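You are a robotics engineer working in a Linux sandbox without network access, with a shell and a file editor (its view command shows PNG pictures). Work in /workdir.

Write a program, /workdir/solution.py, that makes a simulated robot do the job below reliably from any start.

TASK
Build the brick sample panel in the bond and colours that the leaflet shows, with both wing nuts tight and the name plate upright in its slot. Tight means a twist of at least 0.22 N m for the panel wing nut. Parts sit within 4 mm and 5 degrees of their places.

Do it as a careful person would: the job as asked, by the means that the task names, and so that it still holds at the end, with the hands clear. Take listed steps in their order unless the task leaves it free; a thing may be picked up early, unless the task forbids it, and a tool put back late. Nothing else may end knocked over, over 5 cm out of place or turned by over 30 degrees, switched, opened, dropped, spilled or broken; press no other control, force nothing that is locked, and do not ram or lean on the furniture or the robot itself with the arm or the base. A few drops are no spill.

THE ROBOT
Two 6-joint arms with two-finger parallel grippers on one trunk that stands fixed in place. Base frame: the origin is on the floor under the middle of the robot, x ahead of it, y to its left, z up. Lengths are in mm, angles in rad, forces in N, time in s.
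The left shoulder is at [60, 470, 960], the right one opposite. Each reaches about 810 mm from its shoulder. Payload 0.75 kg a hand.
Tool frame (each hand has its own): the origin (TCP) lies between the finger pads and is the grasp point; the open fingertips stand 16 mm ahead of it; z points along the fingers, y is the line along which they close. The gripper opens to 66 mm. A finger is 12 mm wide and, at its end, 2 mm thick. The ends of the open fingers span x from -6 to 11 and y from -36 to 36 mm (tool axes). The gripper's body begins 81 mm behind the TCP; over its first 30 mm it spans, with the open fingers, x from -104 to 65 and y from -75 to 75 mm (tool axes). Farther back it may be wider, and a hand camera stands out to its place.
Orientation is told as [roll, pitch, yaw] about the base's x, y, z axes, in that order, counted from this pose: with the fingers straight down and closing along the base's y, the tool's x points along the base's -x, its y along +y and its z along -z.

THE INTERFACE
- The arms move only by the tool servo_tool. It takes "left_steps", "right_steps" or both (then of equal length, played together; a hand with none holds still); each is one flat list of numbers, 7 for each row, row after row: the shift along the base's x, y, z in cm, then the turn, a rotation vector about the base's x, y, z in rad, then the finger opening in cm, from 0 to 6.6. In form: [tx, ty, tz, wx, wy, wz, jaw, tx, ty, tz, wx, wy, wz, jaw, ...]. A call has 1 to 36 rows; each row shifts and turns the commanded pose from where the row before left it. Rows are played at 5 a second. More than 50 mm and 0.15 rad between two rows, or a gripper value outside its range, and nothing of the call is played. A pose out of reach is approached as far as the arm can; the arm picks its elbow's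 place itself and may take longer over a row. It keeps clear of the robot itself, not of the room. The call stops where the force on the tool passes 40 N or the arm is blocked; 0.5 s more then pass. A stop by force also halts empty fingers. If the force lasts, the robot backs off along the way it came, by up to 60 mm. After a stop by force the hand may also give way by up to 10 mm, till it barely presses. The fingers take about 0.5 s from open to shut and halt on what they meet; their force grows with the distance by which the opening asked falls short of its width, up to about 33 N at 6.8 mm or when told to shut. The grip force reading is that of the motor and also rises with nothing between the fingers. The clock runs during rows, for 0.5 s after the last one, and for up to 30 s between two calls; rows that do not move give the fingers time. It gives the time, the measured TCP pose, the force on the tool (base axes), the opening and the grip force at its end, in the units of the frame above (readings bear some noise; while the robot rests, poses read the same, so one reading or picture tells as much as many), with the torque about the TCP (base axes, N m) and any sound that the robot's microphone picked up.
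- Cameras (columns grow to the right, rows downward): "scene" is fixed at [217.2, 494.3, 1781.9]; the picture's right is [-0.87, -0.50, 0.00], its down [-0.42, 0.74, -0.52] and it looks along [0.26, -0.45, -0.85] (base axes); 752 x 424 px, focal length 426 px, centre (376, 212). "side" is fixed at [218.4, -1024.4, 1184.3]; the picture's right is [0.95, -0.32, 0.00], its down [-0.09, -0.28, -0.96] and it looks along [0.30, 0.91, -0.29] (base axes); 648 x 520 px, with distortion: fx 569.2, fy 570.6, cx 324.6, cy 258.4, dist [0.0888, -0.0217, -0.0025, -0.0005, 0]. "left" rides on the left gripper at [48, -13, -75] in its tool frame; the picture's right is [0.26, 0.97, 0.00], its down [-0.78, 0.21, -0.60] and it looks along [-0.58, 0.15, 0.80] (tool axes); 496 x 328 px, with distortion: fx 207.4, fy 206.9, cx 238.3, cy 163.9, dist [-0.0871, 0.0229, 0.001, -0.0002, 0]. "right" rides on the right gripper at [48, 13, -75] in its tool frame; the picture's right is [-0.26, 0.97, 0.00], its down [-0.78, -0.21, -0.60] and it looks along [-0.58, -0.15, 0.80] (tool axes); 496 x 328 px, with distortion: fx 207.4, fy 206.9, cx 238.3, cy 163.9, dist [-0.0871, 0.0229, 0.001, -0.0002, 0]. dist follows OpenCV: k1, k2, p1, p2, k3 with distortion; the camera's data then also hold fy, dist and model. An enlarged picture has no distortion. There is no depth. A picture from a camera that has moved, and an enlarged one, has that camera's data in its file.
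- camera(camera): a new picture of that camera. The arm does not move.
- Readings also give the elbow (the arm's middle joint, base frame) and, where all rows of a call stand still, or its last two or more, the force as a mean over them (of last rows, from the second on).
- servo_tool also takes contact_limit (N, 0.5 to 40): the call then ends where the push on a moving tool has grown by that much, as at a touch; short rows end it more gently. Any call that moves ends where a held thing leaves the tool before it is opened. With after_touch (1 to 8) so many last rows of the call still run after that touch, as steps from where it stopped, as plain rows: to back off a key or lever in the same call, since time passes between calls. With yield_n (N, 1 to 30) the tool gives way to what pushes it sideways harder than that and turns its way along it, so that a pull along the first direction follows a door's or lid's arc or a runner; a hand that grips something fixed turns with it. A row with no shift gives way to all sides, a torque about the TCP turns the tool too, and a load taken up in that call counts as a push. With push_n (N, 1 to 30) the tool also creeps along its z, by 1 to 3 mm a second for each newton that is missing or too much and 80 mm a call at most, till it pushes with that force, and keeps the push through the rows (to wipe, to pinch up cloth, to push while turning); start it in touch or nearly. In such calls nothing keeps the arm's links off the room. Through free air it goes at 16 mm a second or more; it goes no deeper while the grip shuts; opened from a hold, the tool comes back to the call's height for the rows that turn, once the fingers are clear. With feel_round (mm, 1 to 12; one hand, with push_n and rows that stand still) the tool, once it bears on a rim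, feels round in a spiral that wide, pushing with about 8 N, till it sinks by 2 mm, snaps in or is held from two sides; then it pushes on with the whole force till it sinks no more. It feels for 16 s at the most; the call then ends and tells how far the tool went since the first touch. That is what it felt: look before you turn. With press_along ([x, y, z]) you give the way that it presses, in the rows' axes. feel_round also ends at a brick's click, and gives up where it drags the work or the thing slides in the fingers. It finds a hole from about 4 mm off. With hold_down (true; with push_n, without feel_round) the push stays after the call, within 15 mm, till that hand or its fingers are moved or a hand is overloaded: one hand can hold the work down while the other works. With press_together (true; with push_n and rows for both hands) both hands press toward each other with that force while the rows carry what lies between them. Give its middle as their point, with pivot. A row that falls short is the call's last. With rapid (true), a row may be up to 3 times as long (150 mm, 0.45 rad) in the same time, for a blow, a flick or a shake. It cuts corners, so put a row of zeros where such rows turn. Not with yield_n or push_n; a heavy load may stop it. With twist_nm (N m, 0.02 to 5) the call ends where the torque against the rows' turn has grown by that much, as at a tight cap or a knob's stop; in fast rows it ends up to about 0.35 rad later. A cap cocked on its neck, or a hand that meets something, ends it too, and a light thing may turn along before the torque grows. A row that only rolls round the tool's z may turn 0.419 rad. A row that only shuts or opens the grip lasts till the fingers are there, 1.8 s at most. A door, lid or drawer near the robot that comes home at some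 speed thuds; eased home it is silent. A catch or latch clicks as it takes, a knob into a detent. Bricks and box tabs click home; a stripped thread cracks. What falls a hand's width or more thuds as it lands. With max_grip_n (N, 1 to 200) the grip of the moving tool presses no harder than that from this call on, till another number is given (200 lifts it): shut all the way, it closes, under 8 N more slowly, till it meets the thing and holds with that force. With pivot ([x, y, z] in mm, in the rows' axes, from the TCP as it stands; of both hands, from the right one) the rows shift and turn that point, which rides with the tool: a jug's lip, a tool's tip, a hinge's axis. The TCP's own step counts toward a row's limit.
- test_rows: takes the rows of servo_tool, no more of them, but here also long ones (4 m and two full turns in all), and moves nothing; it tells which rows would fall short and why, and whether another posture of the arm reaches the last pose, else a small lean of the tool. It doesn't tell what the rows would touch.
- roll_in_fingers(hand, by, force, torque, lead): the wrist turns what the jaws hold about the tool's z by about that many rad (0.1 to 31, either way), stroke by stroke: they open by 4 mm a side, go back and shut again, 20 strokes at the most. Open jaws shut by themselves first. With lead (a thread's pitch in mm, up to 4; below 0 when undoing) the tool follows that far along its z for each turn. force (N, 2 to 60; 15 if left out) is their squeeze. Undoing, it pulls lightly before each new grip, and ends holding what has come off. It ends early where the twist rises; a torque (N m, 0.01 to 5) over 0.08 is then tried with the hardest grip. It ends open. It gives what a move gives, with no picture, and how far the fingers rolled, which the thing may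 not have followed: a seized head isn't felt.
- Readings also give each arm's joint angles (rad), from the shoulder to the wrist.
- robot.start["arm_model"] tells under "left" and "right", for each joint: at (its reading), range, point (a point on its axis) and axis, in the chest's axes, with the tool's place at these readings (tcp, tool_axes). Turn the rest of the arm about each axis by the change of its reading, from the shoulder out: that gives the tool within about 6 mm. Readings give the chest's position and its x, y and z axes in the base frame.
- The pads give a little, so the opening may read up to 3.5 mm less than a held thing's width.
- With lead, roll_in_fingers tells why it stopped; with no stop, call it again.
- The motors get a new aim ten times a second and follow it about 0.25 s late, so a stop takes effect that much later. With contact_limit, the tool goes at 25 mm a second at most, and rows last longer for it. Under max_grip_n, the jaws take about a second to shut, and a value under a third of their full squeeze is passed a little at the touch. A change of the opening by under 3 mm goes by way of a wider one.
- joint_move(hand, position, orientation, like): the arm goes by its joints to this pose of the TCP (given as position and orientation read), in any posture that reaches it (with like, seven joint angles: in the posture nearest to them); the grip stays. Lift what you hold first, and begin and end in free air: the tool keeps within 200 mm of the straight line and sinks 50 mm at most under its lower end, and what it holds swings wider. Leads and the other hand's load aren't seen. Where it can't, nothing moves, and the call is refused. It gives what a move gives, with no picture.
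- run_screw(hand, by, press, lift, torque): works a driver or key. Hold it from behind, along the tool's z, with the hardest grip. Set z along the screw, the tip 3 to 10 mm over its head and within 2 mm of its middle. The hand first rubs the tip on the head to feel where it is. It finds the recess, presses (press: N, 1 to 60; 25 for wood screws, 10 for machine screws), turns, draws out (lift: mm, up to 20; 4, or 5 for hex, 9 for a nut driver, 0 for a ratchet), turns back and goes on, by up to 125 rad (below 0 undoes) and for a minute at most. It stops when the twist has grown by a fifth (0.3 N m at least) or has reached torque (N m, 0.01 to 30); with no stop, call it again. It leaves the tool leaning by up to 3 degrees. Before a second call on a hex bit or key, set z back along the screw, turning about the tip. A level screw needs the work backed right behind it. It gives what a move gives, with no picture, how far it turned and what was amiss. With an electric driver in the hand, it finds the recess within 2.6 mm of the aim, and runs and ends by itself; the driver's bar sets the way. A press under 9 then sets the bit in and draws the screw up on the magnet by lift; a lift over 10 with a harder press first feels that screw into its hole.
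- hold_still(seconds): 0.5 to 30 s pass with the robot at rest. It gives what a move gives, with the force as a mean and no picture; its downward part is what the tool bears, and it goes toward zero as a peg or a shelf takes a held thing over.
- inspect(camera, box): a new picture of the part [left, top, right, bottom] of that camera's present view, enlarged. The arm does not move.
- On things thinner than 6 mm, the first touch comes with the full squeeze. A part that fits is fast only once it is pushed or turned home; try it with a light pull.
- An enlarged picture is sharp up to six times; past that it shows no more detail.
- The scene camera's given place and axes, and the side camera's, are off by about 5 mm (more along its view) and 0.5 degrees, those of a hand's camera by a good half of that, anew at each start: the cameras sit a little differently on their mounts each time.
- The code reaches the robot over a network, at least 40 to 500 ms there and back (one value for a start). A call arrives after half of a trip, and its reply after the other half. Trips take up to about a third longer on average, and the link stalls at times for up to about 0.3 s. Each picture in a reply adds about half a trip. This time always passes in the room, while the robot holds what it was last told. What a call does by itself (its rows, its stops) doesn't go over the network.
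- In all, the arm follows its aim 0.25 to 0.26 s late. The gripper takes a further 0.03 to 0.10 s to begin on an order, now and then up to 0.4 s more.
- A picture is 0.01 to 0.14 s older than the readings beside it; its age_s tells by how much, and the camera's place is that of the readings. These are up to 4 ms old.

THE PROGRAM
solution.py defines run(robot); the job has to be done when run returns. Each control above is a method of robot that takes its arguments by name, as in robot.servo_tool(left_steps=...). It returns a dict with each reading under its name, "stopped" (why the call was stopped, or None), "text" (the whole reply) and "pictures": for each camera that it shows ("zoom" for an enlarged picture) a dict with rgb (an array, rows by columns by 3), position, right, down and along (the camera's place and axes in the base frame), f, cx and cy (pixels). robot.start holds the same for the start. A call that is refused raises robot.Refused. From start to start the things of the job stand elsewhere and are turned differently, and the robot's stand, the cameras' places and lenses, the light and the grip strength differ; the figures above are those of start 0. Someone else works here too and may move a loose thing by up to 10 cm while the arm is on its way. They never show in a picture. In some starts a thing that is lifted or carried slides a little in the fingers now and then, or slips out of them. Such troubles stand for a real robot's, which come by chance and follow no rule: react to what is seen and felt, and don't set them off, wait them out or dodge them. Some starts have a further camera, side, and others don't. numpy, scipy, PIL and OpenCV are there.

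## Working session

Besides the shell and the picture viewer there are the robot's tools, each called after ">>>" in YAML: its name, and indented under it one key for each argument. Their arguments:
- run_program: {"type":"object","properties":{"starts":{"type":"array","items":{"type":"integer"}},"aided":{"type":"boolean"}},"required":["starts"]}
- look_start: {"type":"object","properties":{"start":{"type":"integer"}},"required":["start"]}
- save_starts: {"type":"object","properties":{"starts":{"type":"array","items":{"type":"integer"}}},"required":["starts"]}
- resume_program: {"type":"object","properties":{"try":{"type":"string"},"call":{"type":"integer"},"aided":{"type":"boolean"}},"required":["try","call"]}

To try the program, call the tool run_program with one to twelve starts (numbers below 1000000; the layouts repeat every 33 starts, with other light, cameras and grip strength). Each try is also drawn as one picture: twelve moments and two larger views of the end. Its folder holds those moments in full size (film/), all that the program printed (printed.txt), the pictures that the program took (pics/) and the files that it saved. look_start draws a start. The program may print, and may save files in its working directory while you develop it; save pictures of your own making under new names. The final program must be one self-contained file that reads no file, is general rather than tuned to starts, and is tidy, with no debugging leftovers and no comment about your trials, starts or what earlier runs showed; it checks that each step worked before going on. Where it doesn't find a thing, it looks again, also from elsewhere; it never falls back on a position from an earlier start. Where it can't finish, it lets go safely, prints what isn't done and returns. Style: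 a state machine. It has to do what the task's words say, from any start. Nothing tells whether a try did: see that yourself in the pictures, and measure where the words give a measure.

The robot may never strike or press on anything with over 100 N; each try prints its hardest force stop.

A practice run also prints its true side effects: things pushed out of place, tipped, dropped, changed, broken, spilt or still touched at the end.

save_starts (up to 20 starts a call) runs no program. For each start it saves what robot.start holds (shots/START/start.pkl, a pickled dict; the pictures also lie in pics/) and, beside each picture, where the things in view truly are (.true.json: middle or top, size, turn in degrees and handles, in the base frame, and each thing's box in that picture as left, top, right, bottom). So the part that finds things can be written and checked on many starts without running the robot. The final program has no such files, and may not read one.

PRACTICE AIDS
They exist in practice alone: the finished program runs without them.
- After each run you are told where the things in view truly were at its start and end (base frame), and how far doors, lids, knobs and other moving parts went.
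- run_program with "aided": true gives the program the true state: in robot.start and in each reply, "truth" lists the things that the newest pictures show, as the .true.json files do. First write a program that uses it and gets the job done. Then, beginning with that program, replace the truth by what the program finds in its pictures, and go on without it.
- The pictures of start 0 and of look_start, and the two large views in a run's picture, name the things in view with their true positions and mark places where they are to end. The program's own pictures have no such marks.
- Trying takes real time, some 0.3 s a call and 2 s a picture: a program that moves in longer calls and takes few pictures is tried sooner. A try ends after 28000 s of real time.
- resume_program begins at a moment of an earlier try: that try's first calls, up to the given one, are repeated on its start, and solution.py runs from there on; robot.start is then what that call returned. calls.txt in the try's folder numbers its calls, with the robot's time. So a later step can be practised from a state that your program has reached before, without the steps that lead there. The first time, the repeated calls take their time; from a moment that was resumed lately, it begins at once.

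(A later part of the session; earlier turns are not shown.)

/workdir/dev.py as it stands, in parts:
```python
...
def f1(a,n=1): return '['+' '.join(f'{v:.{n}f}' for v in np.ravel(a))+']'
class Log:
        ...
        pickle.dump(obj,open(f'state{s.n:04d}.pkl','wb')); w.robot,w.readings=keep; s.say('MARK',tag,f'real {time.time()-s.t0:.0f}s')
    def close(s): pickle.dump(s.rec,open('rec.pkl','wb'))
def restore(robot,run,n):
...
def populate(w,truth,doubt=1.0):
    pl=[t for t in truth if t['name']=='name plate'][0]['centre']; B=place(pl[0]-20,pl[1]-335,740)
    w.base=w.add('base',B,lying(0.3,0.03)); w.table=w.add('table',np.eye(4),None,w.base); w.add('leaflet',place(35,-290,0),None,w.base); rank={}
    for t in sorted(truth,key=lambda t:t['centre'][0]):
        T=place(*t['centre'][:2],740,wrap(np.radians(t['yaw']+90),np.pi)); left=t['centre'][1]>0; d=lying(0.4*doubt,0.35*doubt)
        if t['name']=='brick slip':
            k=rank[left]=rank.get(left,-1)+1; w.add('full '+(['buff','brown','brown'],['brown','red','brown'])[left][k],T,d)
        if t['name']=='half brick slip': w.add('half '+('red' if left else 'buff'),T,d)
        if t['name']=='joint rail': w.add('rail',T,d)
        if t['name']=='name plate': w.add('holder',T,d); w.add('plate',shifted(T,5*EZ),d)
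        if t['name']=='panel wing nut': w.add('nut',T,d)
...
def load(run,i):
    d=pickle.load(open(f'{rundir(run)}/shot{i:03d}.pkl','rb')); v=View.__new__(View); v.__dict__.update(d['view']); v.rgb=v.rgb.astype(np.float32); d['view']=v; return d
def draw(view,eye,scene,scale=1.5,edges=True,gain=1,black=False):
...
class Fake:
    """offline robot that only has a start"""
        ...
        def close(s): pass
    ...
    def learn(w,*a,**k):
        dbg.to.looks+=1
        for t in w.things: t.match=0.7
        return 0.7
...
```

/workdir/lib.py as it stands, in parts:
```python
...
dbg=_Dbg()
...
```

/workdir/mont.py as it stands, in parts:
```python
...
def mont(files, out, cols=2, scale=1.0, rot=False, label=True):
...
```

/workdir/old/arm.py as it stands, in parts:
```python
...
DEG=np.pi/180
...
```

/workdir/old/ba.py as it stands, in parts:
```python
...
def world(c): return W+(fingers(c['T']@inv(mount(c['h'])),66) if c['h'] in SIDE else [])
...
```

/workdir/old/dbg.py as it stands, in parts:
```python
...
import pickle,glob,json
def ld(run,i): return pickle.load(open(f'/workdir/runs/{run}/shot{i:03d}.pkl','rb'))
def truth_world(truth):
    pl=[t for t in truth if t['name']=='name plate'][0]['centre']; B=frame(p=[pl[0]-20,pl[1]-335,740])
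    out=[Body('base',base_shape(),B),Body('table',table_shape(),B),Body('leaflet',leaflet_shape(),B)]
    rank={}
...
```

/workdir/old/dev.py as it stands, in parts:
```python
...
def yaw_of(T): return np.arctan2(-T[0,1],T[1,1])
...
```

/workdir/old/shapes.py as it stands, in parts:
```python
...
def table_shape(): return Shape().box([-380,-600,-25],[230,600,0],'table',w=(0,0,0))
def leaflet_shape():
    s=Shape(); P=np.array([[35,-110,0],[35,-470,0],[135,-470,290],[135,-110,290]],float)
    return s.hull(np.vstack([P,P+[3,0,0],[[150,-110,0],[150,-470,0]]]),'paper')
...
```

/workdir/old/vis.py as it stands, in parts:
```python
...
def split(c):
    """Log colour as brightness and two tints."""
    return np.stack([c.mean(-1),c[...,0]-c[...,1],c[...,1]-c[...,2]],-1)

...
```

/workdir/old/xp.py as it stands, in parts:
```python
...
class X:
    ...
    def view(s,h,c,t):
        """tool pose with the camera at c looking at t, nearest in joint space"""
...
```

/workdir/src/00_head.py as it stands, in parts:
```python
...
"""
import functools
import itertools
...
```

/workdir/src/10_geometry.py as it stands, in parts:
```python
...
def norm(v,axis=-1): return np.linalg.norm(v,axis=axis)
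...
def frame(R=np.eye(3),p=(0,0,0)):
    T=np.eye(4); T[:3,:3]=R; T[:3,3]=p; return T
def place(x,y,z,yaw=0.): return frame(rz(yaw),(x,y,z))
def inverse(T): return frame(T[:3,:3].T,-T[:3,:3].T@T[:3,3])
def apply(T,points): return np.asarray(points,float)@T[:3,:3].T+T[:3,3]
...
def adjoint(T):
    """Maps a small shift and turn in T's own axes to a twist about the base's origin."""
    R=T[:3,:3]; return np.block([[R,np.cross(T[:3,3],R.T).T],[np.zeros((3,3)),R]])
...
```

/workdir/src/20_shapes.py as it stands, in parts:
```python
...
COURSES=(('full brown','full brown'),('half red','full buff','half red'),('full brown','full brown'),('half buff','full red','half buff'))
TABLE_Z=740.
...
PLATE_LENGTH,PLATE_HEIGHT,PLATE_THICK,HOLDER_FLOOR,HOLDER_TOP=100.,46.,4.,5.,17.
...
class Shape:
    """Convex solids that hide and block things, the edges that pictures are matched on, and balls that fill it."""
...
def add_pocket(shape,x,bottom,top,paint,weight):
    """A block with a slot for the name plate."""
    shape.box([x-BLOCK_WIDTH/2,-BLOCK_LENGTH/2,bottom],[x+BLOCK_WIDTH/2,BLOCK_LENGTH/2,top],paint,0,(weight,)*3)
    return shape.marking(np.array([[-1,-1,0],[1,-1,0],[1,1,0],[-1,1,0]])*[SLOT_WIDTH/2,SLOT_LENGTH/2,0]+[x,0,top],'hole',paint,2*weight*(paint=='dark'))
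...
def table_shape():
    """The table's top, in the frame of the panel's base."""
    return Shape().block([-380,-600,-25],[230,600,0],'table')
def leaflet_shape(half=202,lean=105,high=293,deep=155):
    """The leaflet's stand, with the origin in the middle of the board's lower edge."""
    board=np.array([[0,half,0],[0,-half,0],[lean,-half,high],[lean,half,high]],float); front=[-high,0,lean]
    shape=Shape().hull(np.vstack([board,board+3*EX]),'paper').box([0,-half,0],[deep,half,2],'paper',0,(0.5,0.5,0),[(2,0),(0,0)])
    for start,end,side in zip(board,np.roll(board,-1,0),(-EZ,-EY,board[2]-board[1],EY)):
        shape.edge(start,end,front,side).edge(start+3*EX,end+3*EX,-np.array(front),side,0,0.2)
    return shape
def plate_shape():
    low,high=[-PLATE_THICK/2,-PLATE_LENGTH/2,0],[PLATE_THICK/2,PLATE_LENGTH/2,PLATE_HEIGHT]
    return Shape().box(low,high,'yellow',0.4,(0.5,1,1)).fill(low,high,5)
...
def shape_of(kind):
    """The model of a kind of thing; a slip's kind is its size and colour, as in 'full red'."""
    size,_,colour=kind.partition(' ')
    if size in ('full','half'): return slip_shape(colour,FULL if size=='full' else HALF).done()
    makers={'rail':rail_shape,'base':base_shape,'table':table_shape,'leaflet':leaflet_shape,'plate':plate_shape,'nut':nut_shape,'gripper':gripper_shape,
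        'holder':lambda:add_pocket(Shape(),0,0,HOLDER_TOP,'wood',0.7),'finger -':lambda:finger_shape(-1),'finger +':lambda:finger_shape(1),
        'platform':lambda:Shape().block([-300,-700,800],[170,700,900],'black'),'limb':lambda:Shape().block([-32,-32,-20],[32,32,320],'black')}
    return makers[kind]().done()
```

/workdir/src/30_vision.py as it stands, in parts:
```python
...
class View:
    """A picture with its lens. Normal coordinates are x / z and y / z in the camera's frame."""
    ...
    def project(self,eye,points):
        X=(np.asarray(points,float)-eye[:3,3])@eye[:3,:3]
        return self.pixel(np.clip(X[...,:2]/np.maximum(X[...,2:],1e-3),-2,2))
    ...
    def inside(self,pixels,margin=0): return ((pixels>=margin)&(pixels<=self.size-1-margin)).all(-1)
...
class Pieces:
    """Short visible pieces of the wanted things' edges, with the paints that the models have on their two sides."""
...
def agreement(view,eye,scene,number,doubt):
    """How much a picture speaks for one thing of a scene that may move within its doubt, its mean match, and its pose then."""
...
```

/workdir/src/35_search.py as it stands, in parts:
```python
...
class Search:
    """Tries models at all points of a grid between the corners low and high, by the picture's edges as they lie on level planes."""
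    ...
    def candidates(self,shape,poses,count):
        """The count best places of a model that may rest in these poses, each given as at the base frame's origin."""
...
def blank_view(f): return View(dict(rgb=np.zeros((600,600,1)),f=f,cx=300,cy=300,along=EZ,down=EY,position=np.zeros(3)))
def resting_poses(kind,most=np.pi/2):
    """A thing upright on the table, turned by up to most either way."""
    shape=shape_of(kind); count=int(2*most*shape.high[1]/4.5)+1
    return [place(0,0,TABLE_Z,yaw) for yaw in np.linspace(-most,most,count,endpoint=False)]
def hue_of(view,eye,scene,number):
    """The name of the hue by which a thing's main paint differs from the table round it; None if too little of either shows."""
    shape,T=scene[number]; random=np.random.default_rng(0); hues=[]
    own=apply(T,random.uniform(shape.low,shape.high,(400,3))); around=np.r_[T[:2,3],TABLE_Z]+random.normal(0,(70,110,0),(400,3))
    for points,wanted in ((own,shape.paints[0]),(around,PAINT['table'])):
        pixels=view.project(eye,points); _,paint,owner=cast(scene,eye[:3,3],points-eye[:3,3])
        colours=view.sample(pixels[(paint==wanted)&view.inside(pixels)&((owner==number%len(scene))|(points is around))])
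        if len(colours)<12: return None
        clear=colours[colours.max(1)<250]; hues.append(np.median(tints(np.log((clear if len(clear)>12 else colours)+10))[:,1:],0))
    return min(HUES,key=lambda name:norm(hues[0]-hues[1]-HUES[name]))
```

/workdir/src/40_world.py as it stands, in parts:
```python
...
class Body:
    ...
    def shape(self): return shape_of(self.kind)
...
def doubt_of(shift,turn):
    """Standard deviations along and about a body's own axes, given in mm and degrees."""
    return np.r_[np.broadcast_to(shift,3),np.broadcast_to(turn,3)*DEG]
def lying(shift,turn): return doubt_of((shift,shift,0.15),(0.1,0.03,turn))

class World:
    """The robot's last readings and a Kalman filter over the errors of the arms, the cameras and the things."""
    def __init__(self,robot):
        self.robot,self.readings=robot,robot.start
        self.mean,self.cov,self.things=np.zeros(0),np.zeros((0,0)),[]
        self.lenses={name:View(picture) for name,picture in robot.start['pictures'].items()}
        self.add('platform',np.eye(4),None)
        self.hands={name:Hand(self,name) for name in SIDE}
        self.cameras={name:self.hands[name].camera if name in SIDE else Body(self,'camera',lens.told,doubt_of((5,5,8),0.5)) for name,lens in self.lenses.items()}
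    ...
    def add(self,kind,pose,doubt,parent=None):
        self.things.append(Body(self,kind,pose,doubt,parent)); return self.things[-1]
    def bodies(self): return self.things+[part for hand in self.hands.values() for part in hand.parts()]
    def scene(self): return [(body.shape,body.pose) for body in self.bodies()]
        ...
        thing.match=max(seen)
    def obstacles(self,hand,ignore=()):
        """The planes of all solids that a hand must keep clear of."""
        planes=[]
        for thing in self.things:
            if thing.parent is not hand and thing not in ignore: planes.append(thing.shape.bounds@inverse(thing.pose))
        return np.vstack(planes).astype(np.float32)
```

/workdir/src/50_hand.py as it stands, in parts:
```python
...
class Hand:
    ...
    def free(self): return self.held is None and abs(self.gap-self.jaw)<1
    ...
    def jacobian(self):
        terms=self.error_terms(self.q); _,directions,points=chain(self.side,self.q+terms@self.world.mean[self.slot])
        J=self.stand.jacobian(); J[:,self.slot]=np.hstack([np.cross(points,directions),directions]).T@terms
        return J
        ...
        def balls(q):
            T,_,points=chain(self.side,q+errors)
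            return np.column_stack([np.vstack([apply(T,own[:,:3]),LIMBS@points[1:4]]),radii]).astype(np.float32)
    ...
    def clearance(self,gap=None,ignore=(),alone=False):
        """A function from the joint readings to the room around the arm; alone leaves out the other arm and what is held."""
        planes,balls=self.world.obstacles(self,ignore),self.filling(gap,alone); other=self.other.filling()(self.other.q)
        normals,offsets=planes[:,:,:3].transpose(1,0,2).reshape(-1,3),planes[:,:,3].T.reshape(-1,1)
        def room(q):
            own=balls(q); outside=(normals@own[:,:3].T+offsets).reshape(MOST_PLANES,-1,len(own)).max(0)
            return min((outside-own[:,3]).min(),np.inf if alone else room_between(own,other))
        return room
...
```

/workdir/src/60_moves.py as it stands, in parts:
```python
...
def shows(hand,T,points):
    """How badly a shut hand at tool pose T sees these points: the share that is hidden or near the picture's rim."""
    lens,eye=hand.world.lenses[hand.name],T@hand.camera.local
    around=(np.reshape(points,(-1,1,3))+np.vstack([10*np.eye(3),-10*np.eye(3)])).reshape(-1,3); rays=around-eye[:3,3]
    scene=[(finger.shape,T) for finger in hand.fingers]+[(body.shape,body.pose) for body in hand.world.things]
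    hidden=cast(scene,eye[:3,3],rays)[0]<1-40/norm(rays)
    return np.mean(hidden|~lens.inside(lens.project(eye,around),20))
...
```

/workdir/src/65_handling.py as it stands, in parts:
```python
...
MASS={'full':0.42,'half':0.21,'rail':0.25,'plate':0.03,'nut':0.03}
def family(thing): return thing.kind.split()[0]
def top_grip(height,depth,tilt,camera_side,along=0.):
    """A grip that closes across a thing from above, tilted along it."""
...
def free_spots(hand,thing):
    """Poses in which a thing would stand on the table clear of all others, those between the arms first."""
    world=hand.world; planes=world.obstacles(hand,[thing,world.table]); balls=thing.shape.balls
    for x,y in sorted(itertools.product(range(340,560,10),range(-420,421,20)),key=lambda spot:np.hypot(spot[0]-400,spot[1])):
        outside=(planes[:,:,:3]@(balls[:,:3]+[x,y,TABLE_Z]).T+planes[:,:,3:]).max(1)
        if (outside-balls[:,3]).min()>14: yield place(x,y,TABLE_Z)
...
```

View /workdir/v/a.png

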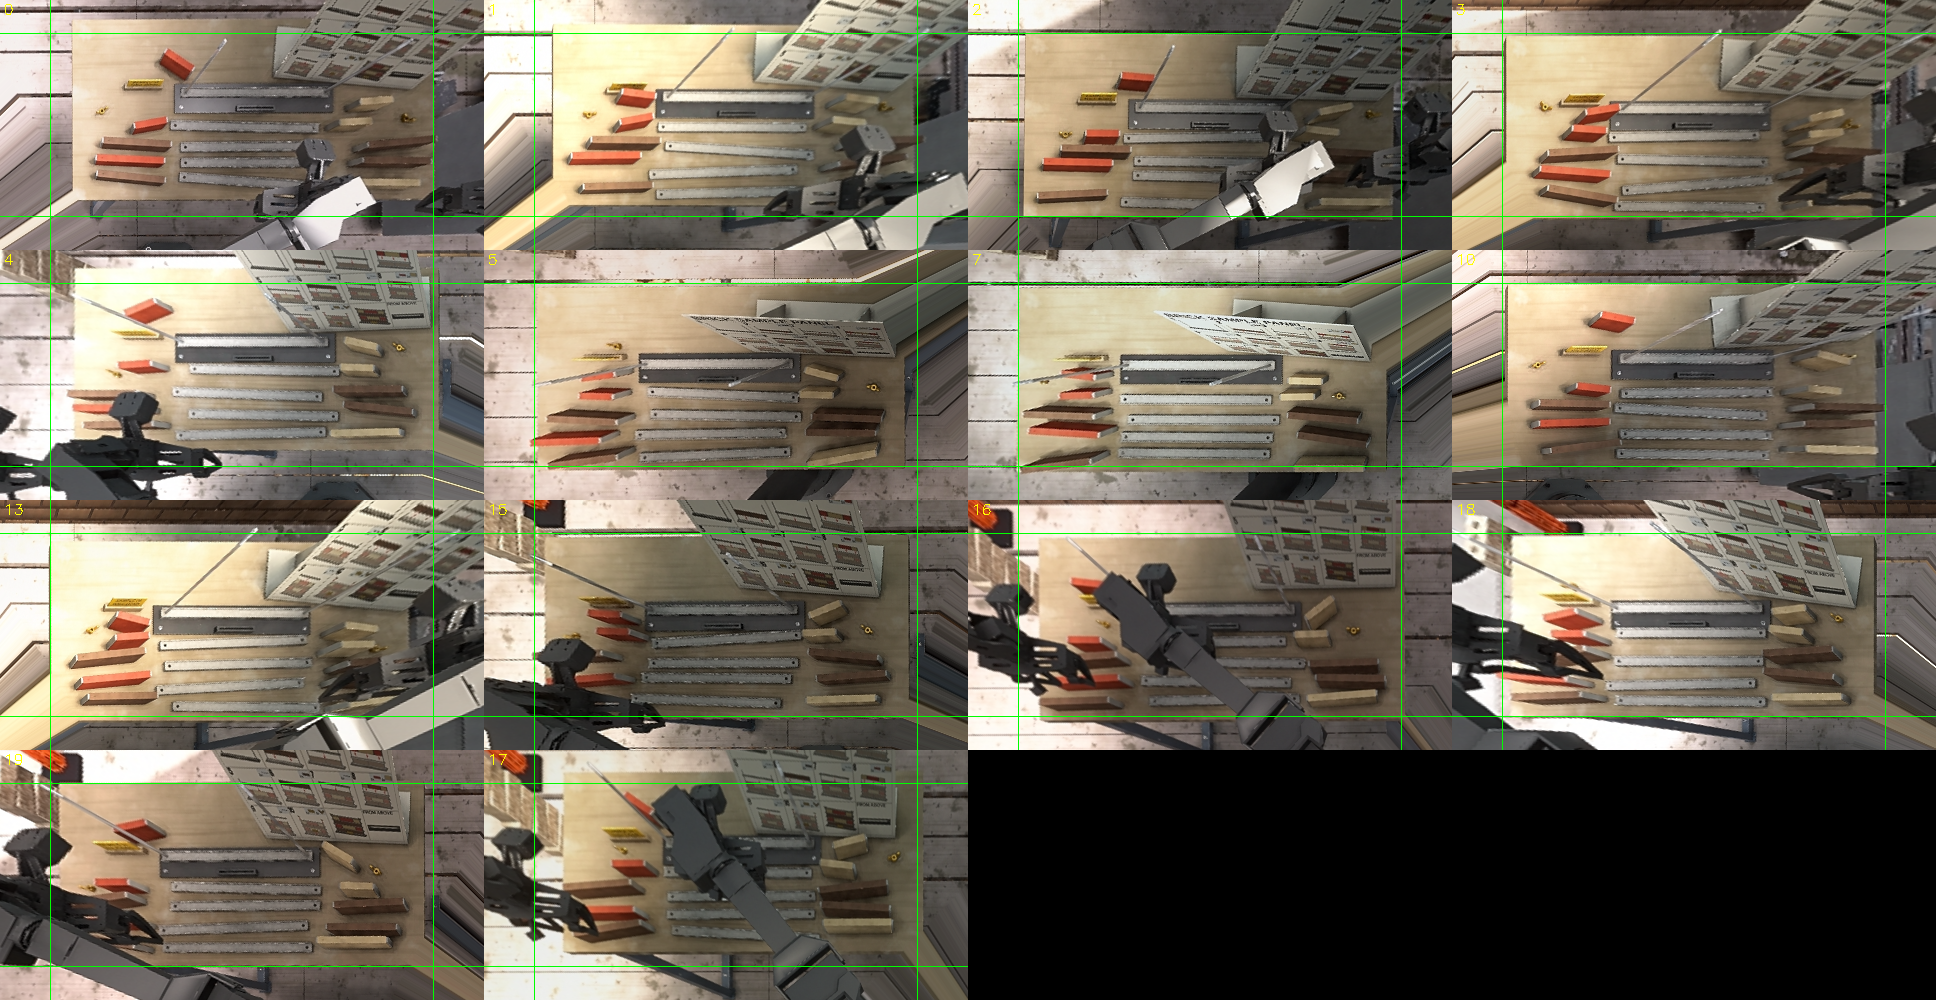

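```bash
cd /workdir; python3 - <<'E'
p='src/20_shapes.py'; s=open(p).read()
s=s.replace("def leaflet_shape(half=202,lean=105,high=293,deep=155):","def leaflet_shape():")
s=s.replace("    board=np.array([[0,half,0]","    half,lean,high,deep=211,114,281.5,156.5\n    board=np.array([[0,half,0]")
s=s.replace("[-380,-600,-25],[230,600,0]","[-325,-550,-25],[225,550,0]")
s=s.replace('''def plate_shape():
    low,high=[-PLATE_THICK/2,-PLATE_LENGTH/2,0],[PLATE_THICK/2,PLATE_LENGTH/2,PLATE_HEIGHT]''','''def plate_shape(bottom=0):
    low,high=[-PLATE_THICK/2,-PLATE_LENGTH/2,bottom],[PLATE_THICK/2,PLATE_LENGTH/2,bottom+PLATE_HEIGHT]''')
s=s.replace("""'holder':lambda:add_pocket(Shape(),0,0,HOLDER_TOP,'wood',0.7),""","""'holder':lambda:add_pocket(Shape(),0,0,HOLDER_TOP,'wood',0.7),'plate in holder':lambda:add_pocket(plate_shape(HOLDER_FLOOR),0,0,HOLDER_TOP,'wood',0.7),
        """)
open(p,'w').write(s)
p='src/00_head.py'; s=open(p).read(); s=s.replace("import functools","import collections\nimport functools"); open(p,'w').write(s)
p='src/35_search.py'; s=open(p).read()
a=s.index("def resting_poses"); b=s.index("def hue_of")
s=s[:a]+s[b:]
open(p,'w').write(s)
p='src/40_world.py'; s=open(p).read()
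s=s.replace('''def lying(shift,turn): return doubt_of((shift,shift,0.15),(0.1,0.03,turn))''','''def lying(shift,turn,pose=np.eye(4)):
    """The doubt of a thing that rests on the table."""
    R=np.abs(pose[:3,:3].T@rz(yaw_of(pose))); return doubt_of(R@(shift,shift,0.15),R@(0.1,0.03,turn))''')
s=s.replace('''        self.add('platform',np.eye(4),None)
''','''        self.add('platform',np.eye(4),None); self.table,self.base=self.add('table',place(645,0,TABLE_Z),None),None
''')
s=s.replace('''    def bodies(self):''','''    def add_seen(self,kind,pose,name,view):
        """Adds a thing that was found on the table in a picture; its place errs as that camera's does."""
        thing=self.add(kind,pose,lying(2,min(8,120/shape_of(kind).high[1]),pose)); camera=self.cameras[name]
        response=Pieces(view,camera.pose,[(thing.shape,pose)],[0]).response(); free=np.kron(np.eye(2),pose[:3,:3].T)[:,[0,1,5]]
        carry=np.eye(len(self.mean)); carry[thing.slot]+=free@np.linalg.lstsq(response@adjoint(pose)@free,response@camera.jacobian(),rcond=1e-4)[0]
        self.cov=carry@self.cov@carry.T
        return thing
    def bodies(self):''')
open(p,'w').write(s)
p='dev.py'; s=open(p).read()
s=s.replace("w.table=w.add('table',np.eye(4),None,w.base); w.add('leaflet',place(35,-290,0),None,w.base)","w.table.parent,w.table.offset=w.base,np.eye(4); w.add('leaflet',place(35,-290,0),lying(15,2),w.base)")
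open(p,'w').write(s)
E
cat > src/62_survey.py <<'E'
# Finding the things of the job, at the start and whenever one is not where it was
STOCK=collections.Counter(('base','leaflet','plate','nut','nut')+('rail',)*len(COURSES)+sum(COURSES,()))
def missing(world): return STOCK-collections.Counter(thing.kind for thing in world.things)
def family(kind): return kind.split()[0]
def hue_due(kind): return dict(base='grey',leaflet='grey',rail='grey',plate='yellow',nut='yellow').get(family(kind),kind.split()[-1])
def resting_poses(kind,fallen):
    """The poses in which a thing may rest on the table, as at the base frame's origin."""
    high=shape_of(kind).high; most=0.6 if kind in ('base','leaflet') else np.pi/2
    rests=[np.eye(4)]*(kind!='plate')+[frame(ry(np.pi/2),high[0]*EZ)]*(fallen and family(kind) in ('full','half','plate'))
    return [place(0,0,TABLE_Z,yaw)@rest for rest in rests for yaw in np.linspace(-most,most,int(2*most*high[1]/4.5)+1,endpoint=False)]
def overlap(world,shape,pose):
    """How deep a model in this pose would reach into the known things."""
    if not len(shape.balls): return 0.
    planes=world.obstacles(None,[world.table,world.things[0]]+[hand.held for hand in world.hands.values()]+[])
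    outside=(planes[:,:,:3]@apply(pose,shape.balls[:,:3]).T+planes[:,:,3:]).max(1)
    return (shape.balls[:,3]-outside).max(initial=0)
def spot(world,name,view,fallen):
    """Searches a picture for the things that are missing, the large ones first, and adds those that it shows."""
    eye=world.cameras[name].pose; grid=apply(world.table.pose,np.mgrid[-360:260:20,-600:601:20,0:1].reshape(3,-1).T)
    grid=grid[view.inside(view.project(eye,grid))&((grid-eye[:3,3])@eye[:3,2]>0),:2]; found=[]
    if len(grid)<20: return
    search=Search(view,eye,grid.min(0),grid.max(0))
    def rate(model,pose):
        scene=world.scene()+[(shape_of(model),pose)]
        hue=hue_of(view,eye,scene,len(scene)-1) if overlap(world,*scene[-1])<6 else None
        kind=next((kind for kind in missing(world) if family(kind)==family(model) and hue_due(kind)==hue),None)
        if kind is None: return 0,None,pose
        scene[-1]=shape_of(kind if ' ' in kind else model),pose
        score,match,pose=agreement(view,eye,scene,len(scene)-1,lying(2,120/shape_of(model).high[1],pose))
        dbg.rated(kind,score,match,pose)
        return score*(match>0.3),kind,pose
    for model in ('base','leaflet','rail','full buff','half buff','plate in holder','plate','nut'):
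        def wanted(): return family(model) in map(family,missing(world))
        poses=resting_poses(model,fallen)
        rated=[rate(model,pose) for pose in search.candidates(shape_of(model),poses,80)] if wanted() and poses else []
        while wanted():
            rated=sorted((entry for entry in rated if entry[0]>2),key=lambda entry:-entry[0])
            if not rated: break
            score,kind,pose=rate(model,rated.pop(0)[2])
            if score<=2: continue
            if rated and score<0.9*rated[0][0]: rated.append((score,kind,pose))
            else: found+=take_in(world,kind,model,pose,name,view); dbg.say('found',kind,pose[:3,3],yaw_of(pose)/DEG,score)
    if found: world.learn(name,view,found)
def take_in(world,kind,model,pose,name,view):
    if model=='plate in holder':
        world.things=[thing for thing in world.things if thing.kind!='holder']
        holder=world.add_seen(model,pose,name,view); holder.kind='holder'
        return [holder,world.add(kind,frame(p=HOLDER_FLOOR*EZ),doubt_of((0.4,0.7,0.2),(0.1,2,0.4)),holder)]
    thing=world.add_seen(kind,pose,name,view)
    if kind=='base': world.base=thing; world.table.parent,world.table.offset=thing,np.eye(4)
    return [thing]
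def on_table(world):
    return [thing for thing in world.things if thing.kind in STOCK and thing is not world.base and (thing.parent is None or thing.parent.kind=='holder')]
def drop_unseen(world):
    """Forgets the things that the last picture should show and does not; tells whether there were any."""
    gone=[thing for thing in on_table(world) if thing.match is not None and thing.match<0.17]
    world.things=[thing for thing in world.things if thing not in gone]; gone and dbg.say('gone',*[(thing.kind,f'{thing.match:.2f}') for thing in gone])
    return bool(gone)
def review(world,name,view,fallen):
    if world.learn(name,view)>0.4 or name=='scene': drop_unseen(world)
    if missing(world) and (name=='scene' or world.last_quality>0.4): spot(world,name,view,fallen)
E
python3 - <<'E'
p='/workdir/src/62_survey.py'; s=open(p).read()
a=s.index("def review"); s=s[:a]+'''def review(world,name,view,fallen):
    """Learns from a picture, forgets what is gone and searches for what is missing, if the camera's place is borne out."""
    quality=world.learn(name,view)
    if quality>0.4: drop_unseen(world)
    if missing(world) and (quality>0.4 or name=='scene' or world.base is None): spot(world,name,view,fallen)
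'''
s=s.replace("planes=world.obstacles(None,[world.table,world.things[0]]+[hand.held for hand in world.hands.values()]+[])","planes=world.obstacles([world.table])")
open(p,'w').write(s)
p='/workdir/src/40_world.py'; s=open(p).read()
a=s.index("    def obstacles"); s=s[:a]+'''    def obstacles(self,ignore):
        """The planes of the solids of all things but these."""
        return np.vstack([thing.shape.bounds@inverse(thing.pose) for thing in self.things if thing not in ignore]).astype(np.float32)
'''
open(p,'w').write(s)
p='/workdir/src/50_hand.py'; s=open(p).read()
s=s.replace("self.world.obstacles(self,ignore)","self.world.obstacles([self.held,*ignore])"); open(p,'w').write(s)
p='/workdir/src/65_handling.py'; s=open(p).read()
s=s.replace("def family(thing): return thing.kind.split()[0]\n","").replace("family(thing)","family(thing.kind)").replace("world.obstacles(hand,[thing,world.table])","world.obstacles([thing,world.table])")
s=s.replace("itertools.product(range(340,560,10),range(-420,421,20))","itertools.product(np.arange(0,240,10)+apply(world.table.pose,world.table.shape.low)[0]+30,range(-400,381,20))")
open(p,'w').write(s)
p='/workdir/dev.py'; s=open(p).read()
s=s.replace("    def close(s): pickle","    def rated(s,*a): pass\n    def close(s): pickle")
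s+='''
def ld(run,i):
    d=pickle.load(open(f'/workdir/runs/{run}/shot{i:03d}.pkl','rb')); v=View.__new__(View); v.__dict__.update(d['view']); v.rgb=v.rgb.astype(np.float32); d['view']=v; return d
'''
open(p,'w').write(s)
E
cat > t5.py <<'E'
from dev import *
import sys
from mont import mont
class Q:
    def __getattr__(s,k): return lambda *a,**k:None
    def say(s,*a):
        if a[0]!='found' or s.v: print('    ',*[f1(x) if isinstance(x,np.ndarray) else round(x,2) if isinstance(x,float) else x for x in a])
    def learnt(s,w,name,view,start,q,n,x): print(f'    {name} q{q:.2f} n{n} x{x:.1f} lowest',[f'{t.kind}{t.match:.2f}' for t in sorted([t for t in w.things if t.match is not None],key=lambda t:t.match)[:3]])
dbg.to=Q()
for n in map(int,sys.argv[1:]):
    run=f'042_start{n}'; w=World(Fake(n)); t0=time.time(); ref=ld(run,8)['scene']; print('start',n); ims=[]
    for i in (0,1): d=ld(run,i); w.readings=d['r']; w.learn(d['cam'],d['view'],w.hands[d['cam']].fingers)
    for h in w.hands.values(): h.jaw=0
    for i in (2,4,5,6,7):
        d=ld(run,i); w.readings=d['r']; dbg.to.v=i>2; review(w,d['cam'],d['view'],False)
        E=[]
        for t in w.things:
            c=[(norm(T[:2,3]-t.pose[:2,3]),k,T) for k,T in ref if family(k)==family(t.kind) and k not in('table','platform','leaflet')]
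            if c and not (t.kind=='nut' and t.pose[1,3]>0):
                e,k,T=min(c,key=lambda c:c[0]); E.append(t.pose[:2,3]-T[:2,3])
                if k!=t.kind or e>25: print('  WRONG',t.kind,t.pose[:3,3],k,e)
        E=np.array(E); print(f'  {i} missing',dict(missing(w)),'mean',f1(E.mean(0)),'spread',f1(E.std(0)),'max',f1(np.abs(E-E.mean(0)).max(0)),'sd',f1(np.sqrt(np.diag(w.cov)[w.base.slot][:2])),f'{time.time()-t0:.0f}s',flush=True)
        if i>2: ims.append(draw(d['view'],w.cameras[d['cam']].pose,w.scene(),1)[::-1,::-1])
    mont(ims,f'v/m{n}.png',4)
E
export OMP_NUM_THREADS=1; (python3 t5.py 1 4 5 6 8 > v/o1 2>&1 & python3 t5.py 9 11 12 14 17 > v/o2 2>&1; wait); cat v/o1 v/o2 | cut -c1-170
```

```text
start 1
    left q0.76 n31 x0.9 lowest []
    right q0.71 n28 x2.2 lowest []
    scene q0.00 n0 x0.0 lowest []
    scene q0.62 n1246 x2.4 lowest ['plate0.40', 'half buff0.43', 'half buff0.44']
  2 missing {} mean [-11.5 2.9] spread [0.9 2.1] max [1.5 5.9] sd [8.2 7.4] 37s
    left q0.64 n305 x3.1 lowest ['rail0.43', 'full brown0.56', 'rail0.59']
  4 missing {} mean [0.6 7.6] spread [1.3 2.2] max [3.3 6.5] sd [5.6 6.1] 37s
    left q0.67 n301 x1.9 lowest ['nut0.48', 'rail0.54', 'base0.57']
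  5 missing {} mean [1.1 9.5] spread [2.0 2.3] max [4.2 6.9] sd [5.3 5.3] 38s
    right q0.52 n343 x1.9 lowest ['full buff0.33', 'half buff0.45', 'half buff0.47']
  6 missing {} mean [-1.6 6.7] spread [1.0 2.0] max [2.7 6.2] sd [3.0 3.9] 38s
    right q0.59 n469 x2.5 lowest ['full brown0.30', 'leaflet0.37', 'half buff0.41']
  7 missing {} mean [-2.1 3.6] spread [0.7 1.9] max [2.1 6.1] sd [2.4 3.1] 38s
start 4
    left q0.76 n32 x1.8 lowest []
    right q0.73 n32 x1.9 lowest []
    scene q0.00 n0 x0.0 lowest []
    scene q0.61 n1302 x1.6 lowest ['plate0.39', 'full brown0.48', 'full buff0.48']
  2 missing {} mean [-0.9 -7.4] spread [0.7 0.9] max [1.6 2.0] sd [7.9 6.7] 37s
    left q0.63 n301 x1.9 lowest ['rail0.32', 'rail0.33', 'holder0.37']
  4 missing {} mean [-0.2 -6.3] spread [0.6 0.6] max [1.4 1.3] sd [3.5 5.0] 37s
    left q0.65 n276 x2.0 lowest ['nut0.44', 'holder0.49', 'full brown0.56']
  5 missing {} mean [-1.2 -5.4] spread [0.7 0.4] max [1.7 0.7] sd [3.1 4.6] 38s
    right q0.51 n195 x1.4 lowest ['full buff0.37', 'full brown0.40', 'nut0.43']
  6 missing {} mean [-2.1 -6.0] spread [0.6 0.5] max [1.5 1.0] sd [2.6 4.0] 38s
    right q0.57 n451 x1.4 lowest ['half buff0.23', 'full brown0.46', 'full brown0.50']
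  7 missing {} mean [-0.8 -4.7] spread [0.8 0.4] max [1.8 0.7] sd [2.4 3.3] 38s
start 5
    left q0.72 n33 x2.0 lowest []
    right q0.72 n33 x1.8 lowest []
    scene q0.00 n0 x0.0 lowest []
    scene q0.58 n1311 x0.7 lowest ['rail0.46', 'half buff0.49', 'full brown0.50']
  2 missing {} mean [-6.1 0.9] spread [1.5 6.6] max [2.5 19.8] sd [7.6 6.1] 38s
    left q0.67 n317 x1.7 lowest ['full brown0.42', 'holder0.45', 'half red0.51']
  4 missing {} mean [-1.8 1.7] spread [0.8 6.6] max [2.7 19.8] sd [4.2 4.8] 38s
    left q0.67 n291 x1.6 lowest ['holder0.49', 'half red0.55', 'rail0.58']
  5 missing {} mean [-1.2 2.2] spread [0.8 6.5] max [3.0 19.6] sd [3.6 4.3] 38s
    right q0.49 n297 x1.3 lowest ['leaflet0.33', 'full brown0.33', 'full buff0.38']
  6 missing {} mean [-2.4 0.7] spread [0.8 6.5] max [3.0 19.6] sd [3.0 3.8] 39s
    right q0.55 n404 x2.4 lowest ['leaflet0.36', 'full brown0.36', 'half buff0.37']
  7 missing {} mean [-3.2 -2.2] spread [0.9 6.5] max [2.5 19.5] sd [2.8 3.0] 39s
start 6
    left q0.78 n33 x1.5 lowest []
    right q0.71 n33 x1.4 lowest []
    scene q0.65 n5 x0.5 lowest []
    scene q0.60 n1335 x2.7 lowest ['full brown0.45', 'leaflet0.46', 'plate0.46']
  2 missing {} mean [-18.0 -3.7] spread [0.9 0.8] max [1.7 1.4] sd [10.7 9.6] 38s
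    left q0.62 n334 x2.5 lowest ['full brown0.39', 'nut0.51', 'holder0.53']
  4 missing {} mean [-1.4 -10.6] spread [2.4 1.4] max [3.8 2.3] sd [3.9 4.8] 38s
    left q0.63 n275 x1.5 lowest ['nut0.44', 'holder0.51', 'base0.58']
  5 missing {} mean [0.3 -8.5] spread [2.7 1.4] max [4.3 2.4] sd [3.3 4.1] 39s
    right q0.52 n307 x1.4 lowest ['full brown0.24', 'full buff0.37', 'full brown0.44']
  6 missing {} mean [0.6 -8.0] spread [2.5 1.3] max [4.0 2.3] sd [2.8 3.7] 39s
    right q0.55 n406 x1.5 lowest ['full brown0.36', 'half buff0.38', 'half buff0.42']
  7 missing {} mean [0.7 -7.6] spread [2.5 1.3] max [3.9 2.2] sd [2.6 3.2] 40s
start 8
    left q0.74 n28 x2.6 lowest []
    right q0.72 n31 x0.9 lowest []
    scene q0.00 n0 x0.0 lowest []
    scene q0.55 n1326 x2.3 lowest ['full brown0.36', 'holder0.37', 'full brown0.40']
  2 missing {} mean [-4.8 1.3] spread [1.0 1.4] max [1.6 3.4] sd [7.3 6.2] 39s
    left q0.67 n318 x2.3 lowest ['holder0.48', 'full brown0.51', 'plate0.59']
  4 missing {} mean [-3.6 -5.2] spread [1.6 1.2] max [2.7 3.2] sd [3.6 3.9] 39s
    left q0.66 n300 x1.6 lowest ['holder0.49', 'plate0.54', 'nut0.58']
  5 missing {} mean [-2.0 -3.5] spread [0.8 0.8] max [1.4 2.1] sd [3.2 3.3] 39s
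    right q0.55 n251 x2.2 lowest ['full brown0.33', 'half buff0.50', 'full brown0.51']
  6 missing {} mean [-1.9 -2.6] spread [0.9 0.9] max [1.7 2.2] sd [2.7 3.1] 40s
    right q0.56 n434 x1.9 lowest ['leaflet0.19', 'rail0.22', 'full brown0.28']
  7 missing {} mean [-2.5 -0.7] spread [0.8 0.8] max [1.4 2.2] sd [2.5 2.8] 40s
start 9
    left q0.74 n32 x1.8 lowest []
    right q0.69 n30 x1.0 lowest []
    scene q0.71 n7 x1.0 lowest []
    scene q0.62 n1294 x1.6 lowest ['plate0.42', 'holder0.43', 'full buff0.45']
  2 missing {} mean [-6.4 3.5] spread [0.8 1.0] max [2.0 2.1] sd [5.4 5.3] 39s
    left q0.71 n343 x2.0 lowest ['full brown0.42', 'nut0.53', 'base0.57']
  4 missing {} mean [-6.6 4.4] spread [0.9 1.0] max [2.1 2.1] sd [4.0 4.2] 39s
    left q0.70 n271 x1.0 lowest ['holder0.38', 'base0.52', 'plate0.56']
  5 missing {} mean [-6.4 4.7] spread [0.8 1.0] max [2.0 2.1] sd [3.7 4.0] 40s
    right q0.46 n173 x1.6 lowest ['full brown0.30', 'half buff0.33', 'rail0.41']
  6 missing {} mean [-5.3 3.1] spread [1.1 0.8] max [2.3 1.8] sd [2.9 3.3] 40s
    right q0.58 n361 x1.6 lowest ['full brown0.32', 'half buff0.37', 'half buff0.42']
  7 missing {} mean [-5.2 3.2] spread [1.2 0.9] max [2.5 1.9] sd [2.6 3.0] 40s
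start 11
    left q0.77 n30 x1.4 lowest []
    right q0.73 n31 x0.5 lowest []
    scene q0.00 n0 x0.0 lowest []
    scene q0.61 n1271 x1.0 lowest ['plate0.38', 'full brown0.46', 'holder0.47']
  2 missing {} mean [-13.1 -0.7] spread [3.5 2.1] max [5.2 4.5] sd [9.0 7.5] 35s
    left q0.61 n363 x2.7 lowest ['nut0.13', 'full brown0.27', 'holder0.38']
     gone ('nut', '0.13')
     found nut [525.0 422.0 740.0] 11.29 7.07
    left q0.53 n40 x0.1 lowest ['nut0.53']
  4 missing {} mean [-2.0 -1.5] spread [0.9 1.2] max [1.4 3.0] sd [4.3 5.3] 42s
    left q0.67 n295 x1.7 lowest ['holder0.42', 'plate0.56', 'full brown0.57']
  5 missing {} mean [-0.7 -1.2] spread [0.6 0.9] max [1.1 1.9] sd [3.7 4.8] 42s
    right q0.51 n263 x1.5 lowest ['full brown0.34', 'full buff0.37', 'half buff0.44']
  6 missing {} mean [-0.3 -2.0] spread [0.6 0.9] max [1.1 1.9] sd [3.0 3.9] 42s
    right q0.60 n398 x1.4 lowest ['full brown0.35', 'half buff0.43', 'half buff0.43']
  7 missing {} mean [0.1 -2.3] spread [0.8 0.9] max [1.3 1.9] sd [2.8 3.3] 43s
start 12
    left q0.72 n31 x0.5 lowest []
    right q0.74 n31 x0.8 lowest []
    scene q0.00 n0 x0.0 lowest []
    scene q0.59 n1247 x1.3 lowest ['nut0.42', 'plate0.43', 'holder0.45']
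  2 missing {'full brown': 1} mean [-5.5 -4.6] spread [1.3 1.5] max [2.2 4.4] sd [8.4 6.7] 38s
    left q0.66 n278 x1.7 lowest ['holder0.41', 'base0.56', 'rail0.57']
     found full brown [856.4 364.5 740.0] -1.15 5.01
    left q0.45 n28 x0.2 lowest ['full brown0.45']
  WRONG full brown [856.62 364.91 739.99] full brown 386.71214099730014
  4 missing {} mean [18.5 -7.2] spread [89.1 5.5] max [367.1 21.8] sd [3.5 4.4] 43s
    left q0.60 n288 x1.6 lowest ['full brown0.20', 'nut0.45', 'holder0.45']
  WRONG full brown [854.1  364.91 739.99] full brown 384.20211553150733
  5 missing {} mean [17.7 -6.8] spread [88.6 5.6] max [365.4 22.3] sd [3.0 3.7] 43s
    right q0.50 n285 x1.7 lowest ['full brown0.13', 'full buff0.35', 'full brown0.40']
     gone ('full brown', '0.13')
  WRONG full brown [855.26 365.32 739.99] full brown 385.33170627810375
  6 missing {'full brown': 1} mean [20.3 -7.0] spread [91.0 5.5] max [364.0 21.7] sd [2.6 3.3] 49s
    right q0.56 n390 x1.8 lowest ['full brown0.27', 'full brown0.38', 'half buff0.40']
     found full brown [856.4 79.7 740.0] -1.04 6.37
    right q0.41 n31 x0.1 lowest ['full brown0.41']
  WRONG full brown [856.78 362.45 739.99] full brown 387.0636964518564
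  WRONG full brown [856.53  79.77 740.  ] full brown 497.3662205209156
  7 missing {} mean [40.4 -26.2] spread [122.1 70.1] max [345.4 288.0] sd [2.5 2.7] 55s
start 14
    left q0.77 n33 x2.2 lowest []
    right q0.68 n28 x1.8 lowest []
    scene q0.00 n0 x0.0 lowest []
    scene q0.54 n1358 x1.8 lowest ['holder0.28', 'plate0.35', 'rail0.41']
  WRONG rail [346.88  61.02 740.  ] rail 84.32917462272225
  2 missing {} mean [-7.8 10.2] spread [0.6 18.1] max [1.1 73.9] sd [6.8 6.2] 39s
    left q0.57 n346 x2.0 lowest ['full brown0.29', 'plate0.34', 'holder0.40']
  WRONG rail [351.42  56.09 740.  ] rail 79.13877494918921
  4 missing {} mean [-3.2 5.8] spread [1.1 17.9] max [2.0 73.3] sd [4.9 4.7] 39s
    left q0.54 n304 x1.9 lowest ['plate0.28', 'holder0.30', 'base0.44']
  WRONG rail [351.6   55.82 740.  ] rail 78.86755352746943
  5 missing {} mean [-3.1 5.3] spread [0.7 18.0] max [1.4 73.6] sd [4.3 3.8] 40s
    right q0.50 n298 x1.8 lowest ['full brown0.15', 'full buff0.30', 'full brown0.35']
     gone ('full brown', '0.15')
  WRONG rail [351.26  55.64 740.  ] rail 78.70254501101395
  6 missing {'full brown': 1} mean [-3.5 5.3] spread [0.5 18.5] max [1.0 73.4] sd [2.9 3.2] 46s
    right q0.54 n367 x1.8 lowest ['full brown0.33', 'half buff0.40', 'half buff0.45']
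     found full brown [854.6 35.7 740.0] -1.19 6.18
    right q0.51 n21 x0.1 lowest ['full brown0.51']
  WRONG rail [350.45  56.53 740.  ] rail 79.62340782840684
  WRONG full brown [854.72  35.74 740.01] full brown 489.50662009037165
  7 missing {} mean [17.0 -11.4] spread [88.7 73.5] max [365.6 293.9] sd [2.7 2.8] 52s
start 17
    left q0.72 n33 x2.1 lowest []
    right q0.70 n32 x1.5 lowest []
    scene q0.00 n4 x0.0 lowest []
    scene q0.53 n1362 x3.3 lowest ['plate0.42', 'holder0.44', 'full brown0.44']
  2 missing {} mean [-7.5 -17.6] spread [1.6 3.1] max [4.0 4.6] sd [7.3 8.2] 39s
    left q0.59 n246 x2.9 lowest ['holder0.34', 'nut0.47', 'full brown0.57']
  4 missing {} mean [-13.2 -12.8] spread [3.4 3.0] max [5.6 5.2] sd [3.9 5.9] 40s
    left q0.66 n205 x2.0 lowest ['holder0.40', 'nut0.51', 'plate0.55']
  5 missing {} mean [-13.7 -8.8] spread [3.7 3.0] max [5.7 5.3] sd [3.6 5.4] 40s
    right q0.44 n315 x2.0 lowest ['rail0.25', 'rail0.31', 'base0.34']
  6 missing {} mean [-11.0 -6.4] spread [4.4 2.9] max [6.2 5.5] sd [2.5 4.0] 40s
    right q0.61 n368 x2.6 lowest ['rail0.43', 'base0.49', 'leaflet0.53']
  7 missing {} mean [-11.1 -5.1] spread [4.6 2.9] max [6.4 5.5] sd [2.1 3.5] 41s
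```

```bash
cd /workdir; ls; wc -l src/*.py; ls runs | tail -5
```

```text
__pycache__
dev.py
f1.txt
fork.py
fr.py
kp.py
lg
lib.py
mont.py
off.py
old
pics
rec.py
runs
shots
show.py
sol_panel.py
solution.py
src
start0
t1.py
t2.py
t3.py
t4.py
t5.py
t6.py
t7.py
v
   20 src/00_head.py
   70 src/10_geometry.py
  147 src/20_shapes.py
  138 src/30_vision.py
   53 src/35_search.py
  131 src/40_world.py
  243 src/50_hand.py
   48 src/60_moves.py
   63 src/62_survey.py
  130 src/65_handling.py
   12 src/68_step.py
  115 src/70_slips.py
   56 src/72_rails.py
   15 src/76_nuts.py
    3 src/80_steps.py
 1244 total
042_start5
042_start6
042_start8
042_start9
043_start14
```

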